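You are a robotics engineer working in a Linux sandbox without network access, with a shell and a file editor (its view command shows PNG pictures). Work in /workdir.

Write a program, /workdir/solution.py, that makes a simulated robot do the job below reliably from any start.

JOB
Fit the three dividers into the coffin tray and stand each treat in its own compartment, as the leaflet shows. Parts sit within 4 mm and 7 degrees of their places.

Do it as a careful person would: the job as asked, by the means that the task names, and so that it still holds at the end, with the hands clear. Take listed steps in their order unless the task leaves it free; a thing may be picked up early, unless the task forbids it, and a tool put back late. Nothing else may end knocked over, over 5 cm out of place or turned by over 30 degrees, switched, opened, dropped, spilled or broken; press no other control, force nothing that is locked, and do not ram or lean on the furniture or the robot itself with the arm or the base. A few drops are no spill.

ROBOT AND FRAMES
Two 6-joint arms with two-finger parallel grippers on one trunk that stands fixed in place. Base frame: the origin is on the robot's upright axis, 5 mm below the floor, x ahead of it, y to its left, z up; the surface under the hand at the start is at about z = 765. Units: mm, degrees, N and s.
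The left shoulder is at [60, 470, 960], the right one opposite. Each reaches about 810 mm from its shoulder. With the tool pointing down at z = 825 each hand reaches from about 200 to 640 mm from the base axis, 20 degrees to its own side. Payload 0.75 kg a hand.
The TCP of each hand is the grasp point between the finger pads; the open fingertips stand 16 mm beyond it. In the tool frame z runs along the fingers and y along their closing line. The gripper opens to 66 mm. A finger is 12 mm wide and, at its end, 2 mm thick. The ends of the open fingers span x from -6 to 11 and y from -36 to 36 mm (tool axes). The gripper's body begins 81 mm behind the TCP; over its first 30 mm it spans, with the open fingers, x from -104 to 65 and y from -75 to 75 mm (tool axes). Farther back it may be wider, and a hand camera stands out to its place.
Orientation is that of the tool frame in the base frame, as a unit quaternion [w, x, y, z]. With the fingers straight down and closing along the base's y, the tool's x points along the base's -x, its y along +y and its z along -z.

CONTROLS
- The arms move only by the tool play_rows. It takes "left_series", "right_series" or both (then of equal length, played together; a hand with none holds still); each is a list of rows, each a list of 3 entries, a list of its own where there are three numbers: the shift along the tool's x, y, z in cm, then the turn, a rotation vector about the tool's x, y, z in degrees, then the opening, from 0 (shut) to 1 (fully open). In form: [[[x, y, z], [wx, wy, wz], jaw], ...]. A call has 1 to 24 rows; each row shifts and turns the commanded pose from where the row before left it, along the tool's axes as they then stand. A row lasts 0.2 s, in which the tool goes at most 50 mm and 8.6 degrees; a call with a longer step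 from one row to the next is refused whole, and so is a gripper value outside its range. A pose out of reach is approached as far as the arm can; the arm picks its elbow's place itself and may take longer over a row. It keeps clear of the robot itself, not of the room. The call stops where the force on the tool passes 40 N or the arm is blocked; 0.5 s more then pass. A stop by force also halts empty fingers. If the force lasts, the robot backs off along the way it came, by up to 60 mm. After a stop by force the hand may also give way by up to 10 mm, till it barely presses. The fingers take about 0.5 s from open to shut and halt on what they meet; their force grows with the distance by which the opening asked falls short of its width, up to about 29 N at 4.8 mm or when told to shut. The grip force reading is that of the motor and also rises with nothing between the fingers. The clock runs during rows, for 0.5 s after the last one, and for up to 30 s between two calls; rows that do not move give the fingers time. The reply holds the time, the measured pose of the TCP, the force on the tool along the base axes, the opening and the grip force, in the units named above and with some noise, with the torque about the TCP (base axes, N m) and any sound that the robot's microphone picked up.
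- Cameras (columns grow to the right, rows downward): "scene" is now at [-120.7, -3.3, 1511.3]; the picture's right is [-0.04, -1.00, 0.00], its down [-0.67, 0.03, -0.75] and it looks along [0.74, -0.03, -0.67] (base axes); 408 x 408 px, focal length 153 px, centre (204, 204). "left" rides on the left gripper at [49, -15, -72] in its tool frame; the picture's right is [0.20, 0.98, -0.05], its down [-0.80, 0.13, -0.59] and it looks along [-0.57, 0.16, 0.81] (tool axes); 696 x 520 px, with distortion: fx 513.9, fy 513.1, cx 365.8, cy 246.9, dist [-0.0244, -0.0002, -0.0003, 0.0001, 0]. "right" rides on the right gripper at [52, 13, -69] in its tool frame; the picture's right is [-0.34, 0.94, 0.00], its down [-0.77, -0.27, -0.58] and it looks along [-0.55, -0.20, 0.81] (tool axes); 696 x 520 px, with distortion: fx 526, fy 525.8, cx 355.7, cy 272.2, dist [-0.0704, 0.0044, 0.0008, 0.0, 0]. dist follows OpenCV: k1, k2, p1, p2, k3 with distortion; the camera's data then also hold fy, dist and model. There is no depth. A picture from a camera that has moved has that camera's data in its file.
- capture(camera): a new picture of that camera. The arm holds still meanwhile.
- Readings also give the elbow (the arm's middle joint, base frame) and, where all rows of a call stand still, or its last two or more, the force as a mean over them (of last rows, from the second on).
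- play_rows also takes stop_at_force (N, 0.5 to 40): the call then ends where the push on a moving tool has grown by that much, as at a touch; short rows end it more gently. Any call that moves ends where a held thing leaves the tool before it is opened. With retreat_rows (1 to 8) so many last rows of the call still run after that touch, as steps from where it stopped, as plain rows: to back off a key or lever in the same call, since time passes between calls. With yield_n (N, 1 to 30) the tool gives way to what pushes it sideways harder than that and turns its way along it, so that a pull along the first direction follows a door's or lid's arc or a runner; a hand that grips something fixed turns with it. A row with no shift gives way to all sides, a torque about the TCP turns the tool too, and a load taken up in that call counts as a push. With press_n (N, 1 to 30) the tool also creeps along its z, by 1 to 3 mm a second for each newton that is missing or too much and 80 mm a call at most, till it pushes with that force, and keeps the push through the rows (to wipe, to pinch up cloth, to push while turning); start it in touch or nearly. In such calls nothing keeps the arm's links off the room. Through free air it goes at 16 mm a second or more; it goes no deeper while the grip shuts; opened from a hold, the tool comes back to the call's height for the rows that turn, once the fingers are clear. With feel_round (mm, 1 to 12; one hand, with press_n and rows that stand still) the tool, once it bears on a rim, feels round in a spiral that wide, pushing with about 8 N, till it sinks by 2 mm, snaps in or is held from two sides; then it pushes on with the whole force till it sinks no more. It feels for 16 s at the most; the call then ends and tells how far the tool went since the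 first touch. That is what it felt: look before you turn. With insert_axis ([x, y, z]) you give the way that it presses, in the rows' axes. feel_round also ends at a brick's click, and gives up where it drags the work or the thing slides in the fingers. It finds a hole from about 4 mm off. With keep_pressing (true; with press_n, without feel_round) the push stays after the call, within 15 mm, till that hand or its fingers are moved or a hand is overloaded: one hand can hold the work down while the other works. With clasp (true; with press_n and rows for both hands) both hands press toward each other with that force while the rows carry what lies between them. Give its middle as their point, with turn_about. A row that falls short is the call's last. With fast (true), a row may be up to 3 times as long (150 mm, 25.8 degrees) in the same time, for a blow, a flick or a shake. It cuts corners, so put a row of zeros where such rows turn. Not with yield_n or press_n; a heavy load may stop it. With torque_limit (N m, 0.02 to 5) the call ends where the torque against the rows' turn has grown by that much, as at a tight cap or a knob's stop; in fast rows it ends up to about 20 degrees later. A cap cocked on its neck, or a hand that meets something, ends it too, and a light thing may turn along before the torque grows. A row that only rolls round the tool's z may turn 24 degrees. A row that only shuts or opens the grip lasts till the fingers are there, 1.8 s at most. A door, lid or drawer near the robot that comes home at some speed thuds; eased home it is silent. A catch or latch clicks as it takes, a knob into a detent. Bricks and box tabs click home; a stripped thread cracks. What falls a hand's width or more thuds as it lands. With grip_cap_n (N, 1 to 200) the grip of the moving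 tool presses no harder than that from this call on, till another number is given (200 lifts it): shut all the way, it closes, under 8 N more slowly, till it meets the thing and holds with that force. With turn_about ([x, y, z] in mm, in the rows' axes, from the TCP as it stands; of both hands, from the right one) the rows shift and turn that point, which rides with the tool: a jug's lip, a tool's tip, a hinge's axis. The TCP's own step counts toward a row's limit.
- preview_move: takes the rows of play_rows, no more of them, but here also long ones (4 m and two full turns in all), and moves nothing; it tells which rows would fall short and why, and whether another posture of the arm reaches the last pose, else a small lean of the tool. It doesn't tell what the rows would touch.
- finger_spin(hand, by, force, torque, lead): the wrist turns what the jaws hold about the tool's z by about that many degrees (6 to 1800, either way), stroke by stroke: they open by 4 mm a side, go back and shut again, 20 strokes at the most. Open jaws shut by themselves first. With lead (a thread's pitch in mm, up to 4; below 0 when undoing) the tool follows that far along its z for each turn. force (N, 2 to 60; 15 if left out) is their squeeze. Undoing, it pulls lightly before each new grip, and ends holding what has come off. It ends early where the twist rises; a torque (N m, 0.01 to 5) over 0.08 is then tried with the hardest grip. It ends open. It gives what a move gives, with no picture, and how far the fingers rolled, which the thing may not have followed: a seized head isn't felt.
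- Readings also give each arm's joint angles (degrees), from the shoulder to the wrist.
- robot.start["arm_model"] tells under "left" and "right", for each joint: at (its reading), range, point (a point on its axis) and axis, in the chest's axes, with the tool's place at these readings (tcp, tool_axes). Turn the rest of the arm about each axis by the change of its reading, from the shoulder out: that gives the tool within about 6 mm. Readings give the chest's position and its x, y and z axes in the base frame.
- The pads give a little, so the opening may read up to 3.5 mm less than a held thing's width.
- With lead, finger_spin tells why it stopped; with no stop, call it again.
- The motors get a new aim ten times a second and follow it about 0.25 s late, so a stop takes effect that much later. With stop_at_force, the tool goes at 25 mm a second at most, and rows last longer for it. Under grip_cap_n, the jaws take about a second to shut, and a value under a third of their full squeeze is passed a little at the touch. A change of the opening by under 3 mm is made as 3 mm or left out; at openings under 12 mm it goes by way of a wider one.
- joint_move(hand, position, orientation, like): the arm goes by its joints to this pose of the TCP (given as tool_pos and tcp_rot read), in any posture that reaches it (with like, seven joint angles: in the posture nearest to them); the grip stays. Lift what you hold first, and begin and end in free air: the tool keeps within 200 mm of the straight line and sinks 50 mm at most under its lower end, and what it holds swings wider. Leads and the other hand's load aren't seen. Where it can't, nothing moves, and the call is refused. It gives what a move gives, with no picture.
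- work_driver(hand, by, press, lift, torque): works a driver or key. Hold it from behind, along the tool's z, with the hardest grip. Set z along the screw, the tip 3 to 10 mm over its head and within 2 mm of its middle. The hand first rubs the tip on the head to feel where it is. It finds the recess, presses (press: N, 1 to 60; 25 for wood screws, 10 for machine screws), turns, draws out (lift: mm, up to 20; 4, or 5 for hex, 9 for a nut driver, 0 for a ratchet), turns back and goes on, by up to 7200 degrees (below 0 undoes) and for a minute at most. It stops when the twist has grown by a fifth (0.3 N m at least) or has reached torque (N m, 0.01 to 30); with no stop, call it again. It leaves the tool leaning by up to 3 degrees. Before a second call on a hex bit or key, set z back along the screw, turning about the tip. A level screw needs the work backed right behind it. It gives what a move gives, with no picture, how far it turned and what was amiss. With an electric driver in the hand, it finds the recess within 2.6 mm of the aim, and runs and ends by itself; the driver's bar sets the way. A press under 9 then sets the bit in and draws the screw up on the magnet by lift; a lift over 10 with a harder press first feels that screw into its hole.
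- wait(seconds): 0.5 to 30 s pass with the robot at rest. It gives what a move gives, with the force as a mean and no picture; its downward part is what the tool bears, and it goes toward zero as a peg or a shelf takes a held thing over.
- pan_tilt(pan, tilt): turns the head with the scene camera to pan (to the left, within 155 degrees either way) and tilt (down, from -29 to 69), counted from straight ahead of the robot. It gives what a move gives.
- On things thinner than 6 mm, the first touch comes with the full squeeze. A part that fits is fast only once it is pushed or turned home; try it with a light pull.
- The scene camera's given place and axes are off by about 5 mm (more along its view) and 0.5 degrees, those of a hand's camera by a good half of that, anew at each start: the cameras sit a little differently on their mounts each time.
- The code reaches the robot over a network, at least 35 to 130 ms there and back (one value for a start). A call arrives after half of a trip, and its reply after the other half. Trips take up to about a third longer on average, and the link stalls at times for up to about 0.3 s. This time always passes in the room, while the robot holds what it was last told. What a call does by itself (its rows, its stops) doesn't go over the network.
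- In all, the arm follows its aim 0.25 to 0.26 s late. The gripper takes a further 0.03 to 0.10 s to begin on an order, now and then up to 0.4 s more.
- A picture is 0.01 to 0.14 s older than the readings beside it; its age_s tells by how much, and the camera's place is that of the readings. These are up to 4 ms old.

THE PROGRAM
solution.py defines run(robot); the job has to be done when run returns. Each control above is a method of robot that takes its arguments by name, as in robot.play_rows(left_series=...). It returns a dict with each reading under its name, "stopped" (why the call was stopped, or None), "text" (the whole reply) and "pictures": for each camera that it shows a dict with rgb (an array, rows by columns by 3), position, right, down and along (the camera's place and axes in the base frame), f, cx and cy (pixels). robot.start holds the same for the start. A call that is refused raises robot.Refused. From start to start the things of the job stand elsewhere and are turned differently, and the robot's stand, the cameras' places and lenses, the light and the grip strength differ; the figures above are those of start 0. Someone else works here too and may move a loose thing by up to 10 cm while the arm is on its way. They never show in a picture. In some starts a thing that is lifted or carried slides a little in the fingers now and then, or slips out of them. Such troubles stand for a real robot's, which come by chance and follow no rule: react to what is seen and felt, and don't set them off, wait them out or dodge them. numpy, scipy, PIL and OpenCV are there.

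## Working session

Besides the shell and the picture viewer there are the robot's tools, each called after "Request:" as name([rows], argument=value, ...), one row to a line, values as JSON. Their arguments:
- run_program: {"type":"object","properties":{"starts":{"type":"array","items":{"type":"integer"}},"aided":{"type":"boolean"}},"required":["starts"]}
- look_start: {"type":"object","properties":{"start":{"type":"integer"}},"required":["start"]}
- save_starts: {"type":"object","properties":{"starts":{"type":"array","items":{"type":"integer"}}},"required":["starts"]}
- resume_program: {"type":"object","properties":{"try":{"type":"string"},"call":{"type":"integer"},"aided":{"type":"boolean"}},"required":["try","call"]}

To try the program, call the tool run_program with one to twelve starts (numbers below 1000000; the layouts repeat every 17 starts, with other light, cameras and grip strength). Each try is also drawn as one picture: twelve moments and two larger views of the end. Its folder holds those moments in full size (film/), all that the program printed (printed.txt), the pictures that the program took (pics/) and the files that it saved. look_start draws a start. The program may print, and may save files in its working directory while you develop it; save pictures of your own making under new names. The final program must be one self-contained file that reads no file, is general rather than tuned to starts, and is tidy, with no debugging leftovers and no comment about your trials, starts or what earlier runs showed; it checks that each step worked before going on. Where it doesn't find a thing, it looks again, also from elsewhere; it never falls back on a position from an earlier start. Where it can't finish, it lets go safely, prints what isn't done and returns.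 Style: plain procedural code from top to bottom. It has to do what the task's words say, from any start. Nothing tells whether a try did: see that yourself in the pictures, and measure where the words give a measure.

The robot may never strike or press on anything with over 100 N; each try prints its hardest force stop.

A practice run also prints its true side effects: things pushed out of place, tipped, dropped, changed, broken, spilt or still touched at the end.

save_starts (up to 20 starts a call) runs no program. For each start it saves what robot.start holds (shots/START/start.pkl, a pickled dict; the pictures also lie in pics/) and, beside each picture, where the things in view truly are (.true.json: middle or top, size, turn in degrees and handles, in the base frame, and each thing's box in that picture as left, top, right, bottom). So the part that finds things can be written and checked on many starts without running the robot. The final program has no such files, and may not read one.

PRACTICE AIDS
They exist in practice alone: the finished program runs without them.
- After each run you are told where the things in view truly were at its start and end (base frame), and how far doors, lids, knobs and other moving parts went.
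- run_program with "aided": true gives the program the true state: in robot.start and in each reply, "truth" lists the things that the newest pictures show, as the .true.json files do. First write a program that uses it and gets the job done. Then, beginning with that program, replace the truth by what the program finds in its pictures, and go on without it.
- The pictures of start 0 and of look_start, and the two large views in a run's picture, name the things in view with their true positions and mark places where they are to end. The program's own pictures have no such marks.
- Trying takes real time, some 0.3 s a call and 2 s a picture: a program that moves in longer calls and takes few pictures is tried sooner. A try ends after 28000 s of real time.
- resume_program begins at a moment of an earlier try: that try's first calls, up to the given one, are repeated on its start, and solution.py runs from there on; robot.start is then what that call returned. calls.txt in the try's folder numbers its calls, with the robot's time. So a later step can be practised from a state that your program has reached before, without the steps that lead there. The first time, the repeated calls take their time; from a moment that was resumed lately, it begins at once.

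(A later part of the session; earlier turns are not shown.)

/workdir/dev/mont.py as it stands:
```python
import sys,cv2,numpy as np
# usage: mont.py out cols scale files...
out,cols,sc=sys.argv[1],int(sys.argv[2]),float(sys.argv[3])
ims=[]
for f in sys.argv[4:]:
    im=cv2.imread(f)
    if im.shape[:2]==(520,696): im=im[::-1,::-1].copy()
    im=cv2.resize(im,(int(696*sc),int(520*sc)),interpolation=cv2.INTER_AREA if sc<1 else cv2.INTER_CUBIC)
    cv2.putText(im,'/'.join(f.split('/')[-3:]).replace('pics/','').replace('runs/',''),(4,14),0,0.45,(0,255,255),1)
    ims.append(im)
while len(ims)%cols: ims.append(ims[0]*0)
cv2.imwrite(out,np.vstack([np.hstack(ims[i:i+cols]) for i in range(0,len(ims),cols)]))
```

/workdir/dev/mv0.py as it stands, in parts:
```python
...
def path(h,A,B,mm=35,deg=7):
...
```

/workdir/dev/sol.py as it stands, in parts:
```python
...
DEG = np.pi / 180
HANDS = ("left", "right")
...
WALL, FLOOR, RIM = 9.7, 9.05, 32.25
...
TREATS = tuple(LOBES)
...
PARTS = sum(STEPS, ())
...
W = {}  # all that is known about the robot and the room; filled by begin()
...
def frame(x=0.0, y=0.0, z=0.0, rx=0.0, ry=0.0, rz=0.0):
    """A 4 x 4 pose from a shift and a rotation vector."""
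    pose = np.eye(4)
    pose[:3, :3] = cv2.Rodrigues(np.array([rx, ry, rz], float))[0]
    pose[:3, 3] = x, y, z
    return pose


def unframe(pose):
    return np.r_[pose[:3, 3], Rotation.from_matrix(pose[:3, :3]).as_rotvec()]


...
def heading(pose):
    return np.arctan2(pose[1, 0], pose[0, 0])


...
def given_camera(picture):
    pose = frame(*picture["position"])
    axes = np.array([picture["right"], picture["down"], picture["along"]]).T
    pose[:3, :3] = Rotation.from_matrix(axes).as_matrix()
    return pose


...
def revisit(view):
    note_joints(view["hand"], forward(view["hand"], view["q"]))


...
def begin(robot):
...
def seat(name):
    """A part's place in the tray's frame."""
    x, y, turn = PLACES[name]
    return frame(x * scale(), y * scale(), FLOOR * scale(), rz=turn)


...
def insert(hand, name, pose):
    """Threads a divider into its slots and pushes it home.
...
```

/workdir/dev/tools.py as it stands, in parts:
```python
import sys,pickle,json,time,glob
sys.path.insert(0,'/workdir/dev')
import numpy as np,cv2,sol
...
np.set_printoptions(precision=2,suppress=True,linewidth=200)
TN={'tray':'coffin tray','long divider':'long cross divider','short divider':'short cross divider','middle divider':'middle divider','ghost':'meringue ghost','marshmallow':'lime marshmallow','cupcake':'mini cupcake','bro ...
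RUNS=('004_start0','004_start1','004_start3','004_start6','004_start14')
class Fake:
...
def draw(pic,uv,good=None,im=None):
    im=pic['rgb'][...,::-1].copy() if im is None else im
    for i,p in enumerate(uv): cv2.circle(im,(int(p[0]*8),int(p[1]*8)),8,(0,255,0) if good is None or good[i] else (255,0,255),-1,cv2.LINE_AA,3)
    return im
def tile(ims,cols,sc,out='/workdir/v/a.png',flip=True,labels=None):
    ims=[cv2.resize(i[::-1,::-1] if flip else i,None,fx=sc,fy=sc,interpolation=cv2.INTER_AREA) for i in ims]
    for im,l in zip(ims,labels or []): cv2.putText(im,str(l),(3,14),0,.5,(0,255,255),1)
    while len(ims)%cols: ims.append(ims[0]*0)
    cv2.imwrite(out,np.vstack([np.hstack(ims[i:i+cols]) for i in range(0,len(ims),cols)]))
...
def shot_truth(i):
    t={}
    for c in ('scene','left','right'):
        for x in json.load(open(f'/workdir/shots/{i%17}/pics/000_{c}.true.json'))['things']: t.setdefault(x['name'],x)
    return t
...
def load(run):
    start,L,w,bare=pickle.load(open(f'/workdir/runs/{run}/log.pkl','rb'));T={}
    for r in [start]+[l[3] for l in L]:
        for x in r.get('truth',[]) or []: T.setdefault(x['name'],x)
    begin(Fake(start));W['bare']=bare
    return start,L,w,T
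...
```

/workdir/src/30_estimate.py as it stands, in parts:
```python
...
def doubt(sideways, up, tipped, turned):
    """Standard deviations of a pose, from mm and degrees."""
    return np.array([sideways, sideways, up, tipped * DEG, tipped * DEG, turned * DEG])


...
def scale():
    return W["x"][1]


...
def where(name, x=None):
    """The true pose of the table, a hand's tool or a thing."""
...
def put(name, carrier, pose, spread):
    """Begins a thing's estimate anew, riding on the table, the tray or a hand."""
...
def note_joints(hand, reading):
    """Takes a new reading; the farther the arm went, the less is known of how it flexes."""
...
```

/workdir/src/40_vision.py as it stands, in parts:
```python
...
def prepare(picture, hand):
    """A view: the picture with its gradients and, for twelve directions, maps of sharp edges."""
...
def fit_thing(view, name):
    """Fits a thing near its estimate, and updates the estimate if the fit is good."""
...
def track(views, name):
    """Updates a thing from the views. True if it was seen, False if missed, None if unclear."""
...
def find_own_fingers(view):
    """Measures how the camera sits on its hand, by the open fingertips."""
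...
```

View /workdir/runs/030_start85/film.png

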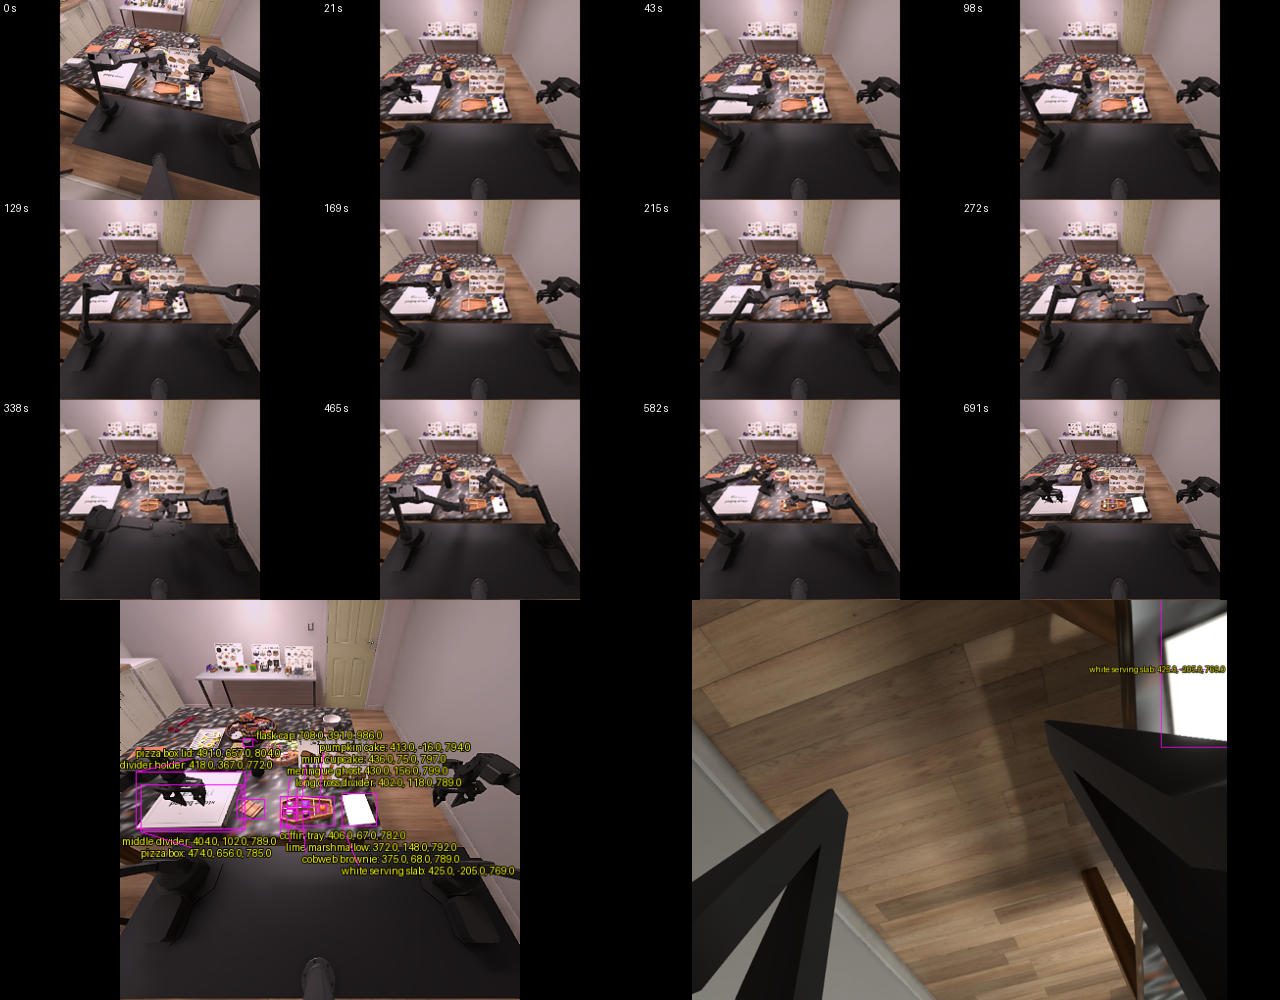

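```bash
cd /workdir && cat > dev/t85.py <<'E'
import sys;sys.path.insert(0,'/workdir/dev')
from tools import *
run='030_start85'
def pic(tag):
    j=json.load(open(f'/workdir/runs/{run}/pics/{tag}.json'));j['rgb']=cv2.imread(f'/workdir/runs/{run}/pics/{tag}.png')[...,::-1].copy();return j
start=pickle.load(open('/workdir/shots/85/start.pkl','rb'))
ims=[]
for tags in (['445_left','450_right'],['440_left','441_right'],['321_right','322_left'],['445_left','450_right','440_left','441_right','399_left','400_right']):
    begin(Fake(start))
    for h in HANDS: find_own_fingers(prepare(W['lens'][h],h))
    s=shot_truth(85)['coffin tray']['size'][0]/269
    W['x'][:2]=782-RIM*s/2,s;W['P'][0,0]=4;W['P'][1,1]=1e-4
    put('tray','table',frame(406,67,W['x'][0],rz=-85*DEG),doubt(1,0,0,.5))
    views=[]
    for t in tags:
        h=t.split('_')[1];p=pic(t);note_joints(h,given_camera(p)@inv(W['bracket'][h]));v=prepare(p,h);views.append(v)
        print(t,track([v],'tray'))
    for n in PARTS:
        if tags[0]<'330' and n in ('cupcake','brownie','pumpkin'): continue
        put(n,'tray',where('tray')@seat(n),doubt(3,.4,.5,0) if n in TREATS else doubt(.6,.7,1,.3))
    for v in views:
        revisit(v);im=None
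        for n in W['on']:
            f=fit_thing(v,n)
            if f:
                im=draw(v,f['uv'],f['good'],im)
                if n=='marshmallow': print('  q',round(f['quality'],2),len(f['good']))
        if len(tags)==2: ims.append(im)
    for n in W['on']:
        if n!='tray': print(n,unframe(inv(where('tray')@seat(n))@where(n))/[1,1,1,DEG,DEG,DEG])
    print('scale',scale(),s,'tray',where('tray')[:3,3],heading(where('tray'))/DEG)
tile(ims,2,1)
E
python3 dev/t85.py
```

```text
445_left True
450_right True
  q 0.97 108
  q 0.93 104
long divider [ 0.16 -0.24  0.06  0.23 -0.09  0.1 ]
short divider [ 0.14 -0.16  0.27  0.15 -0.31  0.12]
middle divider [ 0.2  -0.04  0.33  0.23  0.14 -0.01]
ghost [-0.13  0.6  -0.01  0.4  -0.1  -0.  ]
marshmallow [ 2.04  1.46  0.66 -0.58  0.11  0.  ]
cupcake [-0.9   0.14  0.65 -0.24  0.1   0.  ]
brownie [ 1.   -0.98  0.56 -0.37  0.06 -0.  ]
pumpkin [-0.54  0.05 -0.16 -0.03  0.04  0.  ]
scale 0.9983282932035251 1.0 tray [405.81  67.   766.06] -85.5542422596212
440_left True
441_right True
long divider [-0.13 -0.23  0.    0.16 -0.09 -0.07]
short divider [ 0.07 -0.17  0.12 -0.22  0.2  -0.1 ]
middle divider [ 0.33  0.2  -0.35  0.07 -0.7  -0.11]
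ghost [ 0.03 -0.01 -0.    0.    0.   -0.  ]
marshmallow [ 0.03  0.01 -0.    0.    0.   -0.  ]
cupcake [-0.22 -0.33  0.22 -0.2   0.12 -0.  ]
brownie [ 0.96 -0.92  0.14  0.16  0.15 -0.  ]
pumpkin [-0.86  0.12  0.04 -0.07  0.02 -0.  ]
scale 0.9974720612572542 1.0 tray [405.62  66.7  765.1 ] -85.19785655789649
321_right True
322_left True
  q 0.98 82
  q 0.97 68
long divider [0.16 0.14 0.07 1.82 0.06 0.  ]
short divider [ 0.03 -0.41 -0.07  0.32  0.02 -0.11]
middle divider [ 0.53  0.23  0.11  0.05  0.13 -0.23]
ghost [-0.21  1.38  0.01  0.51  0.45 -0.  ]
marshmallow [ 2.32  2.05  0.58 -0.07  0.29 -0.  ]
scale 1.0031093726777596 1.0 tray [405.56  66.92 766.59] -84.85223044468457
445_left True
450_right True
440_left True
441_right True
399_left True
400_right True
  q 0.97 108
  q 0.93 105
  q 0.97 116
  q 0.78 65
long divider [-0.02 -0.29 -0.01  0.21 -0.04  0.09]
short divider [-0.02 -0.26 -0.13 -0.09  0.11 -0.08]
middle divider [ 0.09  0.15 -0.09  0.27 -0.01  0.  ]
ghost [-0.25  0.64 -0.54  0.08 -0.4  -0.  ]
marshmallow [ 2.03  1.5   0.44 -0.43  0.07 -0.  ]
cupcake [-1.11 -0.5   1.11 -0.48 -0.04 -0.  ]
brownie [ 0.86 -0.95  0.63 -0.17  0.13 -0.  ]
pumpkin [-0.52  0.13 -0.16 -0.08  0.03 -0.  ]
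scale 0.997305447232029 1.0 tray [405.25  66.83 765.69] -85.31762379471857
```

View /workdir/v/a.png

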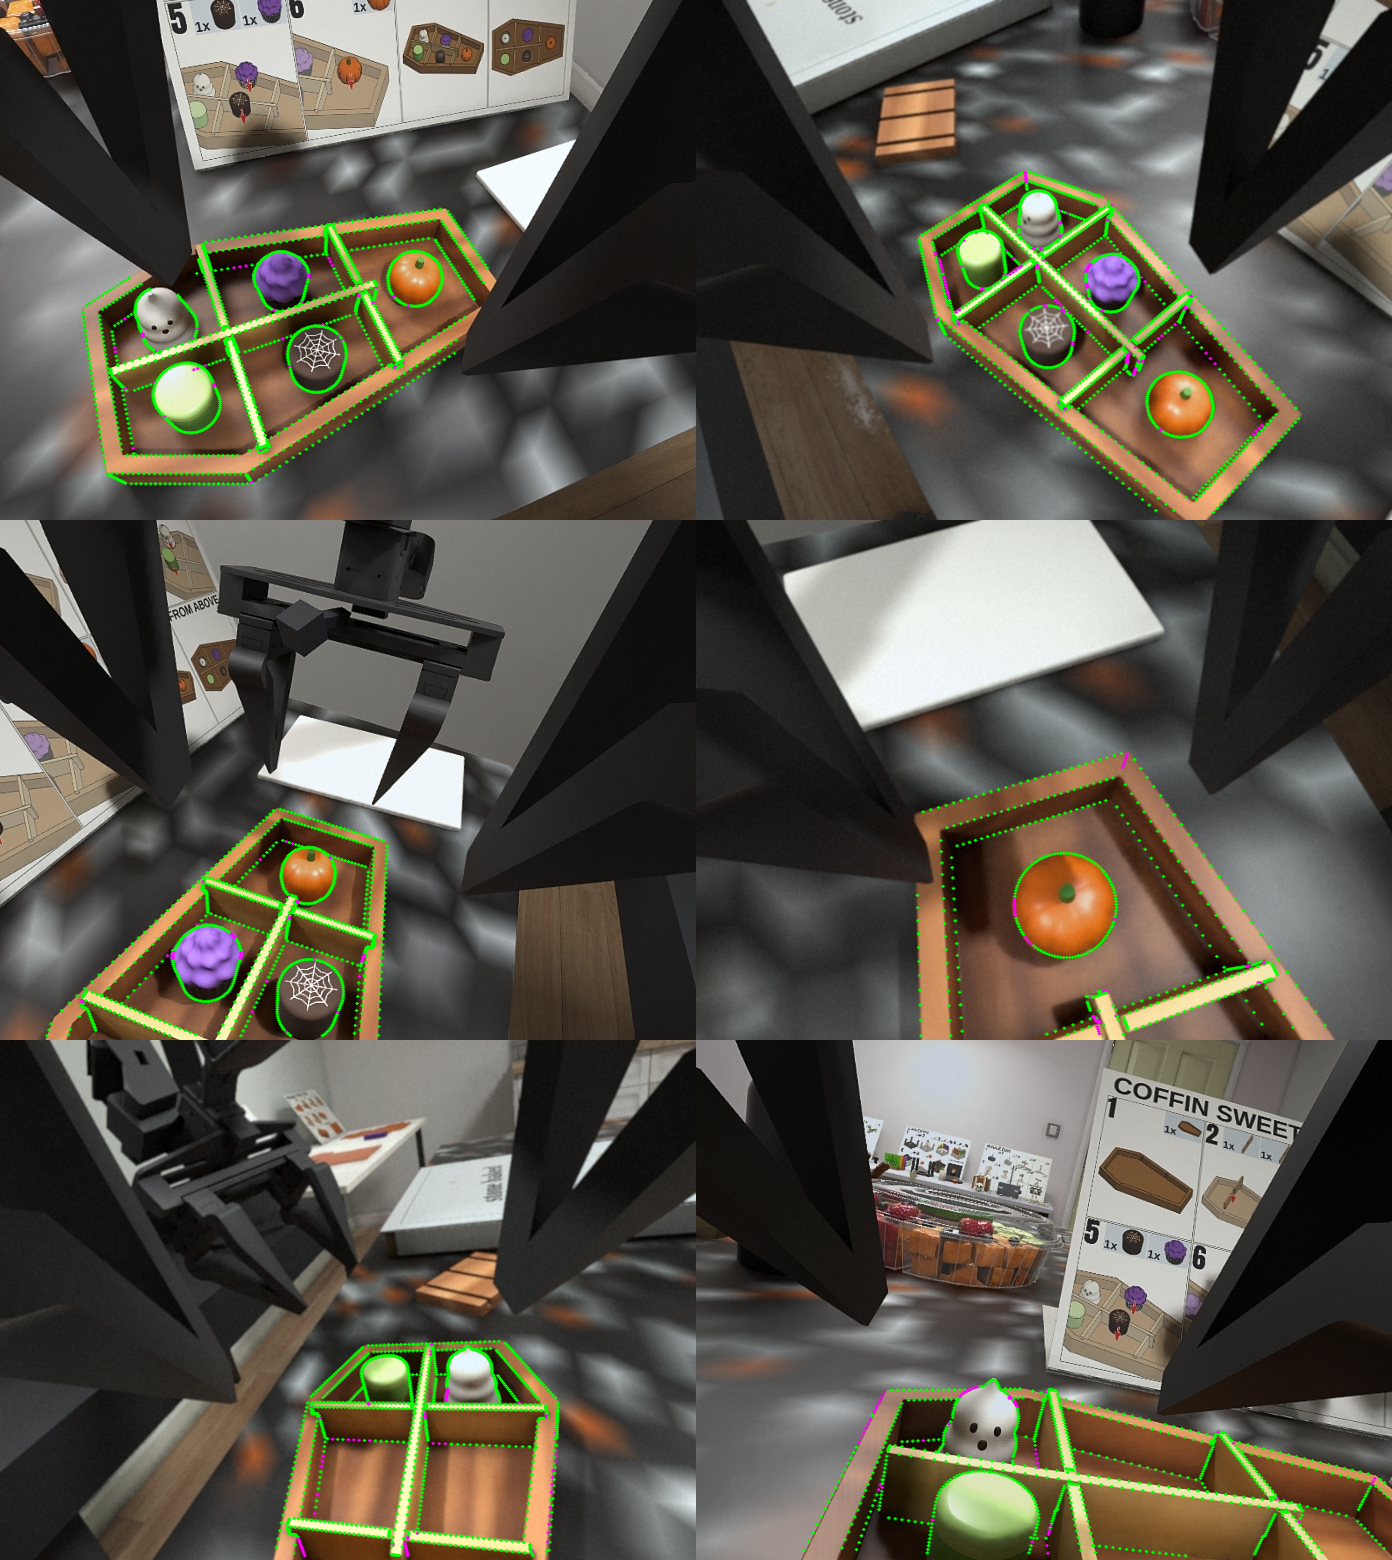

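```bash
cd /workdir && for s in 84 88 91; do echo $s; ls runs/030_start$s/pics | grep png | tr '\n' ' '; echo; done
```

```text
84
000_left.png 000_right.png 000_scene.png 005_scene.png 009_right.png 015_left.png 019_left.png 022_left.png 026_left.png 031_right.png 035_right.png 039_right.png 045_left.png 050_left.png 053_left.png 063_right.png 064_left.png 067_right.png 068_left.png 073_right.png 074_left.png 076_right.png 077_left.png 080_right.png 081_left.png 085_right.png 086_left.png 088_right.png 089_left.png 095_right.png 096_left.png 102_left.png 105_left.png 108_left.png 117_right.png 118_left.png 120_right.png 121_left.png 126_right.png 127_left.png 129_right.png 130_left.png 132_right.png 133_left.png 137_right.png 138_left.png 140_right.png 141_left.png 147_right.png 148_left.png 153_left.png 156_left.png 158_left.png 164_left.png 167_left.png 170_left.png 174_scene.png 177_left.png 180_left.png 182_left.png 194_right.png 195_left.png 199_right.png 200_left.png 209_right.png 210_left.png 214_right.png 219_right.png 221_right.png 230_left.png 231_right.png 235_left.png 236_right.png 242_left.png 243_right.png 245_left.png 246_right.png 249_left.png 250_right.png 255_left.png 256_right.png 259_left.png 260_right.png 262_left.png 263_right.png 265_left.png 266_right.png 268_left.png 269_right.png 271_left.png 272_right.png 277_left.png 278_right.png 284_right.png 287_right.png 289_right.png 300_left.png 301_right.png 305_left.png 306_right.png 314_left.png 315_right.png 319_left.png 323_left.png 325_left.png 334_right.png 335_left.png 340_right.png 341_left.png 349_right.png 350_left.png 354_right.png 358_right.png 360_right.png 369_left.png 370_right.png 374_left.png 375_right.png 383_left.png 384_right.png 388_left.png 391_left.png 393_left.png 402_right.png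 403_left.png 406_right.png 407_left.png 417_right.png 418_left.png 423_right.png 427_right.png 429_right.png 439_left.png 440_right.png 444_left.png 445_right.png 459_left.png 460_right.png 464_right.png 467_right.png 470_right.png 478_left.png 479_right.png 483_left.png 484_right.png 493_left.png 494_right.png 499_right.png 503_right.png 505_right.png 514_left.png 515_right.png 520_left.png 521_right.png 528_left.png 529_right.png 533_left.png 537_right.png 
88
000_left.png 000_right.png 000_scene.png 005_scene.png 009_right.png 015_left.png 019_left.png 022_left.png 026_left.png 031_right.png 035_right.png 040_right.png 046_left.png 049_left.png 052_left.png 065_right.png 066_left.png 068_right.png 069_left.png 073_right.png 074_left.png 076_right.png 077_left.png 080_right.png 081_left.png 085_right.png 086_left.png 088_right.png 089_left.png 095_right.png 096_left.png 101_left.png 104_left.png 106_left.png 117_right.png 118_left.png 122_right.png 123_left.png 131_right.png 132_left.png 137_right.png 140_right.png 142_right.png 155_left.png 156_right.png 158_left.png 159_right.png 164_left.png 165_right.png 167_left.png 168_right.png 170_left.png 171_right.png 174_left.png 175_right.png 178_left.png 179_right.png 181_left.png 182_right.png 184_left.png 185_right.png 187_left.png 188_right.png 190_left.png 191_right.png 195_left.png 196_right.png 198_left.png 199_right.png 204_left.png 205_right.png 210_left.png 213_left.png 215_left.png 225_right.png 226_left.png 231_right.png 232_left.png 241_right.png 242_left.png 247_right.png 250_right.png 252_right.png 265_left.png 266_right.png 269_left.png 270_right.png 275_left.png 276_right.png 278_left.png 279_right.png 281_left.png 282_right.png 286_left.png 287_right.png 289_left.png 290_right.png 292_left.png 293_right.png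 299_left.png 300_right.png 304_right.png 307_right.png 309_right.png 319_left.png 320_right.png 325_left.png 326_right.png 337_left.png 338_right.png 342_right.png 347_right.png 349_right.png 360_left.png 361_right.png 365_left.png 366_right.png 381_left.png 382_right.png 388_right.png 391_right.png 393_right.png 405_left.png 406_right.png 410_left.png 411_right.png 429_left.png 430_right.png 435_right.png 438_right.png 442_right.png 446_right.png 449_scene.png 452_right.png 454_right.png 463_left.png 464_right.png 470_left.png 471_right.png 478_left.png 479_right.png 483_right.png 486_right.png 488_right.png 498_left.png 499_right.png 503_left.png 504_right.png 512_left.png 513_right.png 517_left.png 522_right.png 
91
000_left.png 000_right.png 000_scene.png 005_scene.png 009_right.png 015_left.png 019_left.png 022_left.png 026_left.png 031_right.png 035_right.png 039_right.png 045_left.png 050_left.png 053_left.png 068_left.png 071_left.png 075_left.png 079_scene.png 082_left.png 086_left.png 088_left.png 097_left.png 101_right.png 103_right.png 119_left.png 120_right.png 124_left.png 125_right.png 136_left.png 137_right.png 143_right.png 147_left.png 149_left.png 161_right.png 162_left.png 165_right.png 166_left.png 172_right.png 173_left.png 175_right.png 176_left.png 179_right.png 180_left.png 182_right.png 183_left.png 189_right.png 190_left.png 196_left.png 200_left.png 202_left.png 212_right.png 213_left.png 216_right.png 217_left.png 223_right.png 224_left.png 226_right.png 227_left.png 229_right.png 230_left.png 232_right.png 233_left.png 237_right.png 238_left.png 240_right.png 241_left.png 246_right.png 247_left.png 253_left.png 257_left.png 259_left.png 271_right.png 272_left.png 276_right.png 277_left.png 287_right.png 288_left.png 293_left.png 297_right.png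 300_right.png 309_left.png 310_right.png 313_left.png 314_right.png 317_left.png 318_right.png 320_left.png 321_right.png 325_left.png 326_right.png 329_left.png 330_right.png 332_left.png 333_right.png 335_left.png 336_right.png 338_left.png 339_right.png 344_left.png 345_right.png 350_right.png 353_right.png 355_right.png 364_left.png 366_right.png 370_left.png 371_right.png 379_left.png 380_right.png 385_left.png 389_left.png 391_left.png 401_right.png 402_left.png 407_right.png 408_left.png 417_right.png 418_left.png 422_right.png 425_right.png 427_right.png 436_left.png 437_right.png 442_left.png 443_right.png 453_left.png 454_right.png 459_right.png 464_left.png 466_left.png 472_right.png 475_right.png 478_right.png 482_scene.png 485_left.png 488_left.png 490_left.png 499_right.png 500_left.png 504_right.png 505_left.png 515_right.png 516_left.png 521_right.png 524_right.png 526_right.png 536_left.png 537_right.png 541_left.png 542_right.png 552_left.png 553_right.png 557_right.png 560_right.png 564_right.png 566_right.png 577_left.png 578_right.png 583_left.png 584_right.png 592_left.png 593_right.png 598_left.png 601_left.png 603_left.png 612_right.png 613_left.png 617_right.png 618_left.png 625_right.png 626_left.png 631_right.png 634_right.png 636_right.png 645_left.png 646_right.png 650_left.png 651_right.png 662_left.png 663_right.png 668_left.png 672_right.png 
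```

```bash
cd /workdir && p(){ r=$1; shift; for t in "$@"; do echo runs/030_start$r/pics/${t}.png; done; }
python3 dev/mont.py v/a.png 4 0.5 $(p 84 102_left 153_left 156_left 158_left 164_left 167_left 170_left 177_left) $(p 88 388_right 393_right 405_left 411_right 429_left 435_right 438_right 446_right)
python3 dev/mont.py v/b.png 4 0.5 $(p 91 045_left 050_left 053_left 068_left 071_left 075_left 082_left 097_left 422_right 454_right 459_right 464_left 466_left 472_right 478_right 485_left)
sed -n 128,146p runs/030_start84/calls.txt | tr '\n' ';'; echo; sed -n 36,60p runs/030_start91/calls.txt | tr '\n' ';'
```

```text
128 242.8 s play_rows;129 243.8 s play_rows;130 243.8 s capture;131 245.9 s play_rows;132 246.0 s capture;133 249.6 s play_rows;134 250.6 s play_rows;135 252.8 s play_rows;136 253.8 s play_rows;137 253.9 s capture;138 256.7 s play_rows;139 257.6 s play_rows;140 257.8 s capture;141 261.8 s play_rows;142 262.7 s play_rows;143 262.8 s capture;144 296.4 s play_rows;145 297.5 s pan_tilt;146 297.6 s capture;
36 100.1 s play_rows;37 101.2 s play_rows;38 101.3 s capture;39 103.5 s play_rows;40 103.6 s capture;41 105.1 s play_rows;42 107.1 s play_rows;43 108.8 s play_rows;44 110.4 s play_rows;45 114.1 s play_rows;46 116.0 s play_rows;47 119.4 s play_rows;48 121.3 s play_rows;49 127.0 s play_rows;50 129.4 s play_rows;51 130.5 s play_rows;52 130.6 s capture;53 132.5 s play_rows;54 133.6 s play_rows;55 133.7 s capture;56 138.3 s play_rows;57 139.3 s play_rows;58 139.4 s capture;59 174.3 s play_rows;60 175.4 s pan_tilt;
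```

View /workdir/v/a.png

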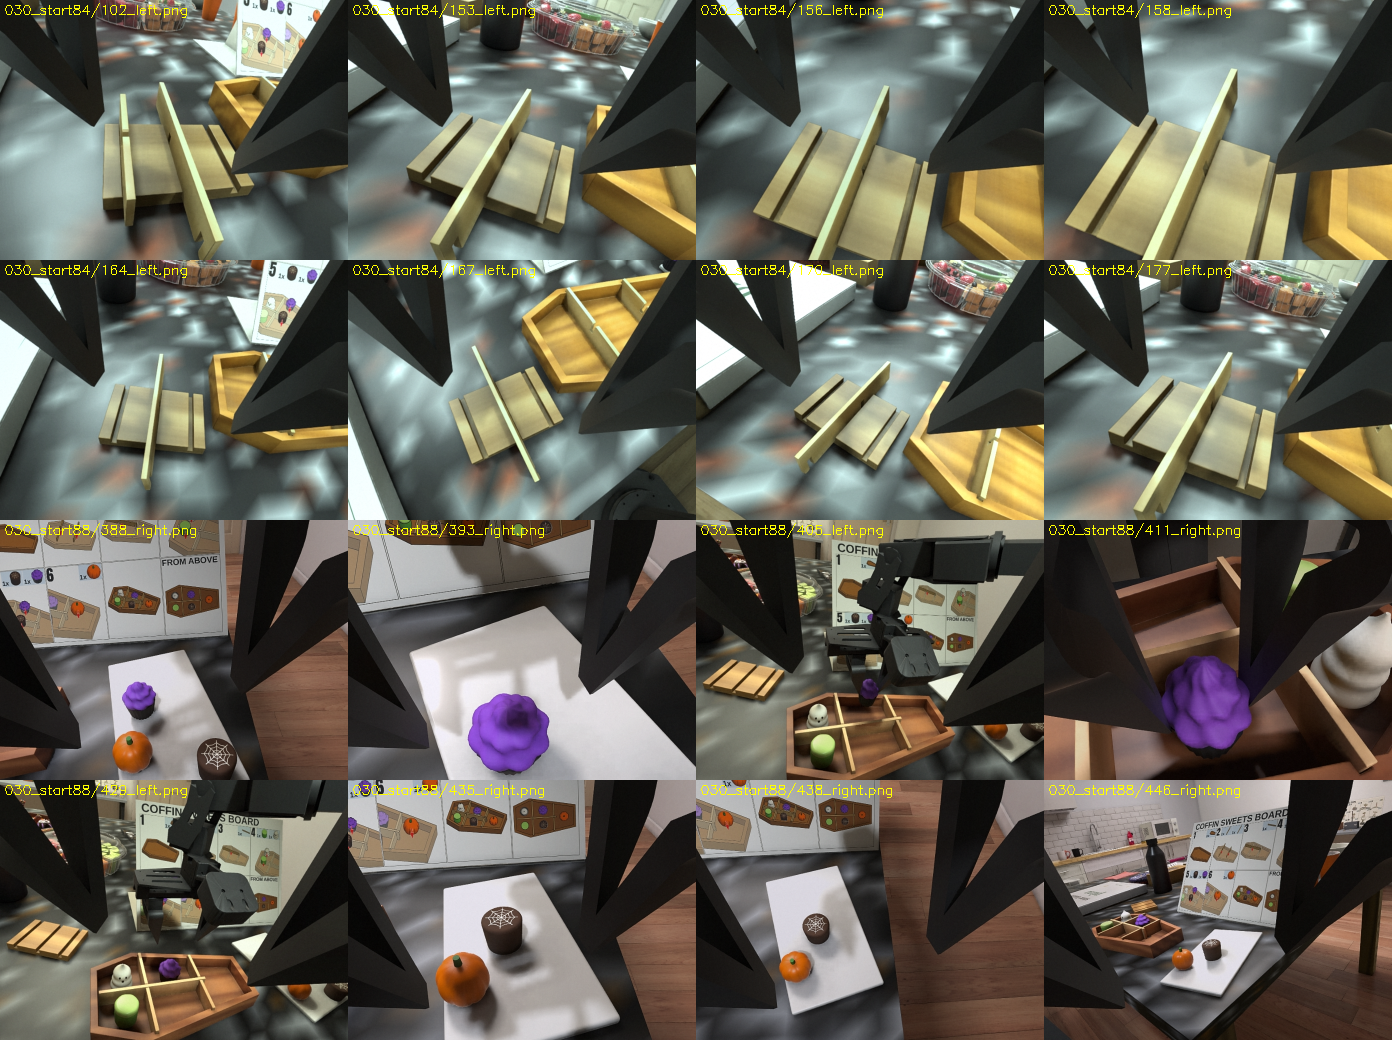

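View /workdir/v/b.png

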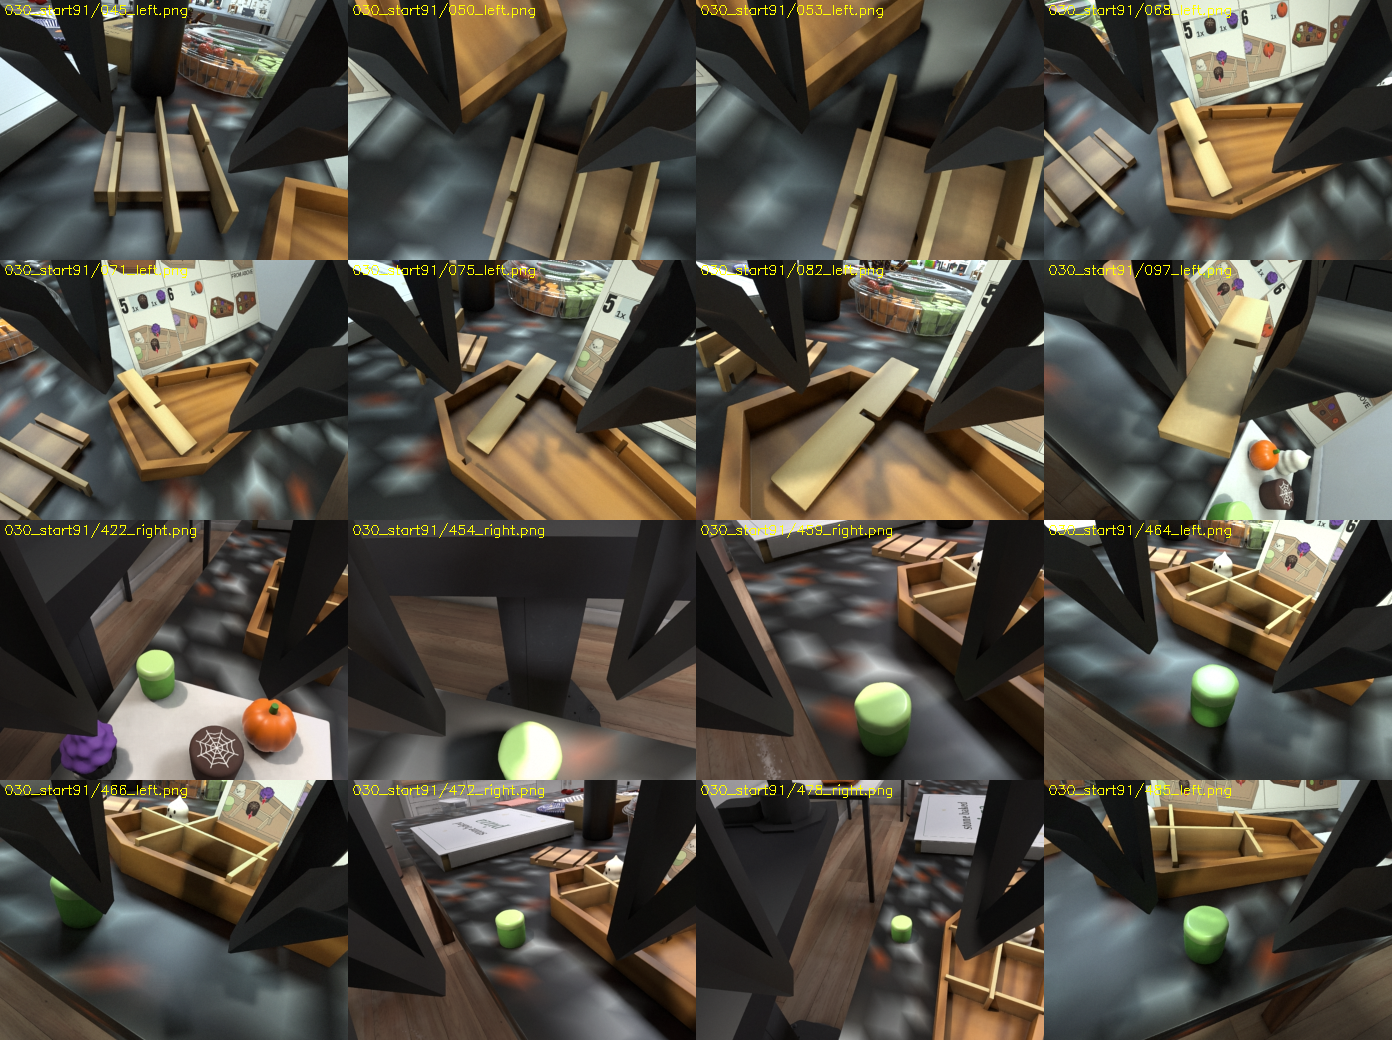

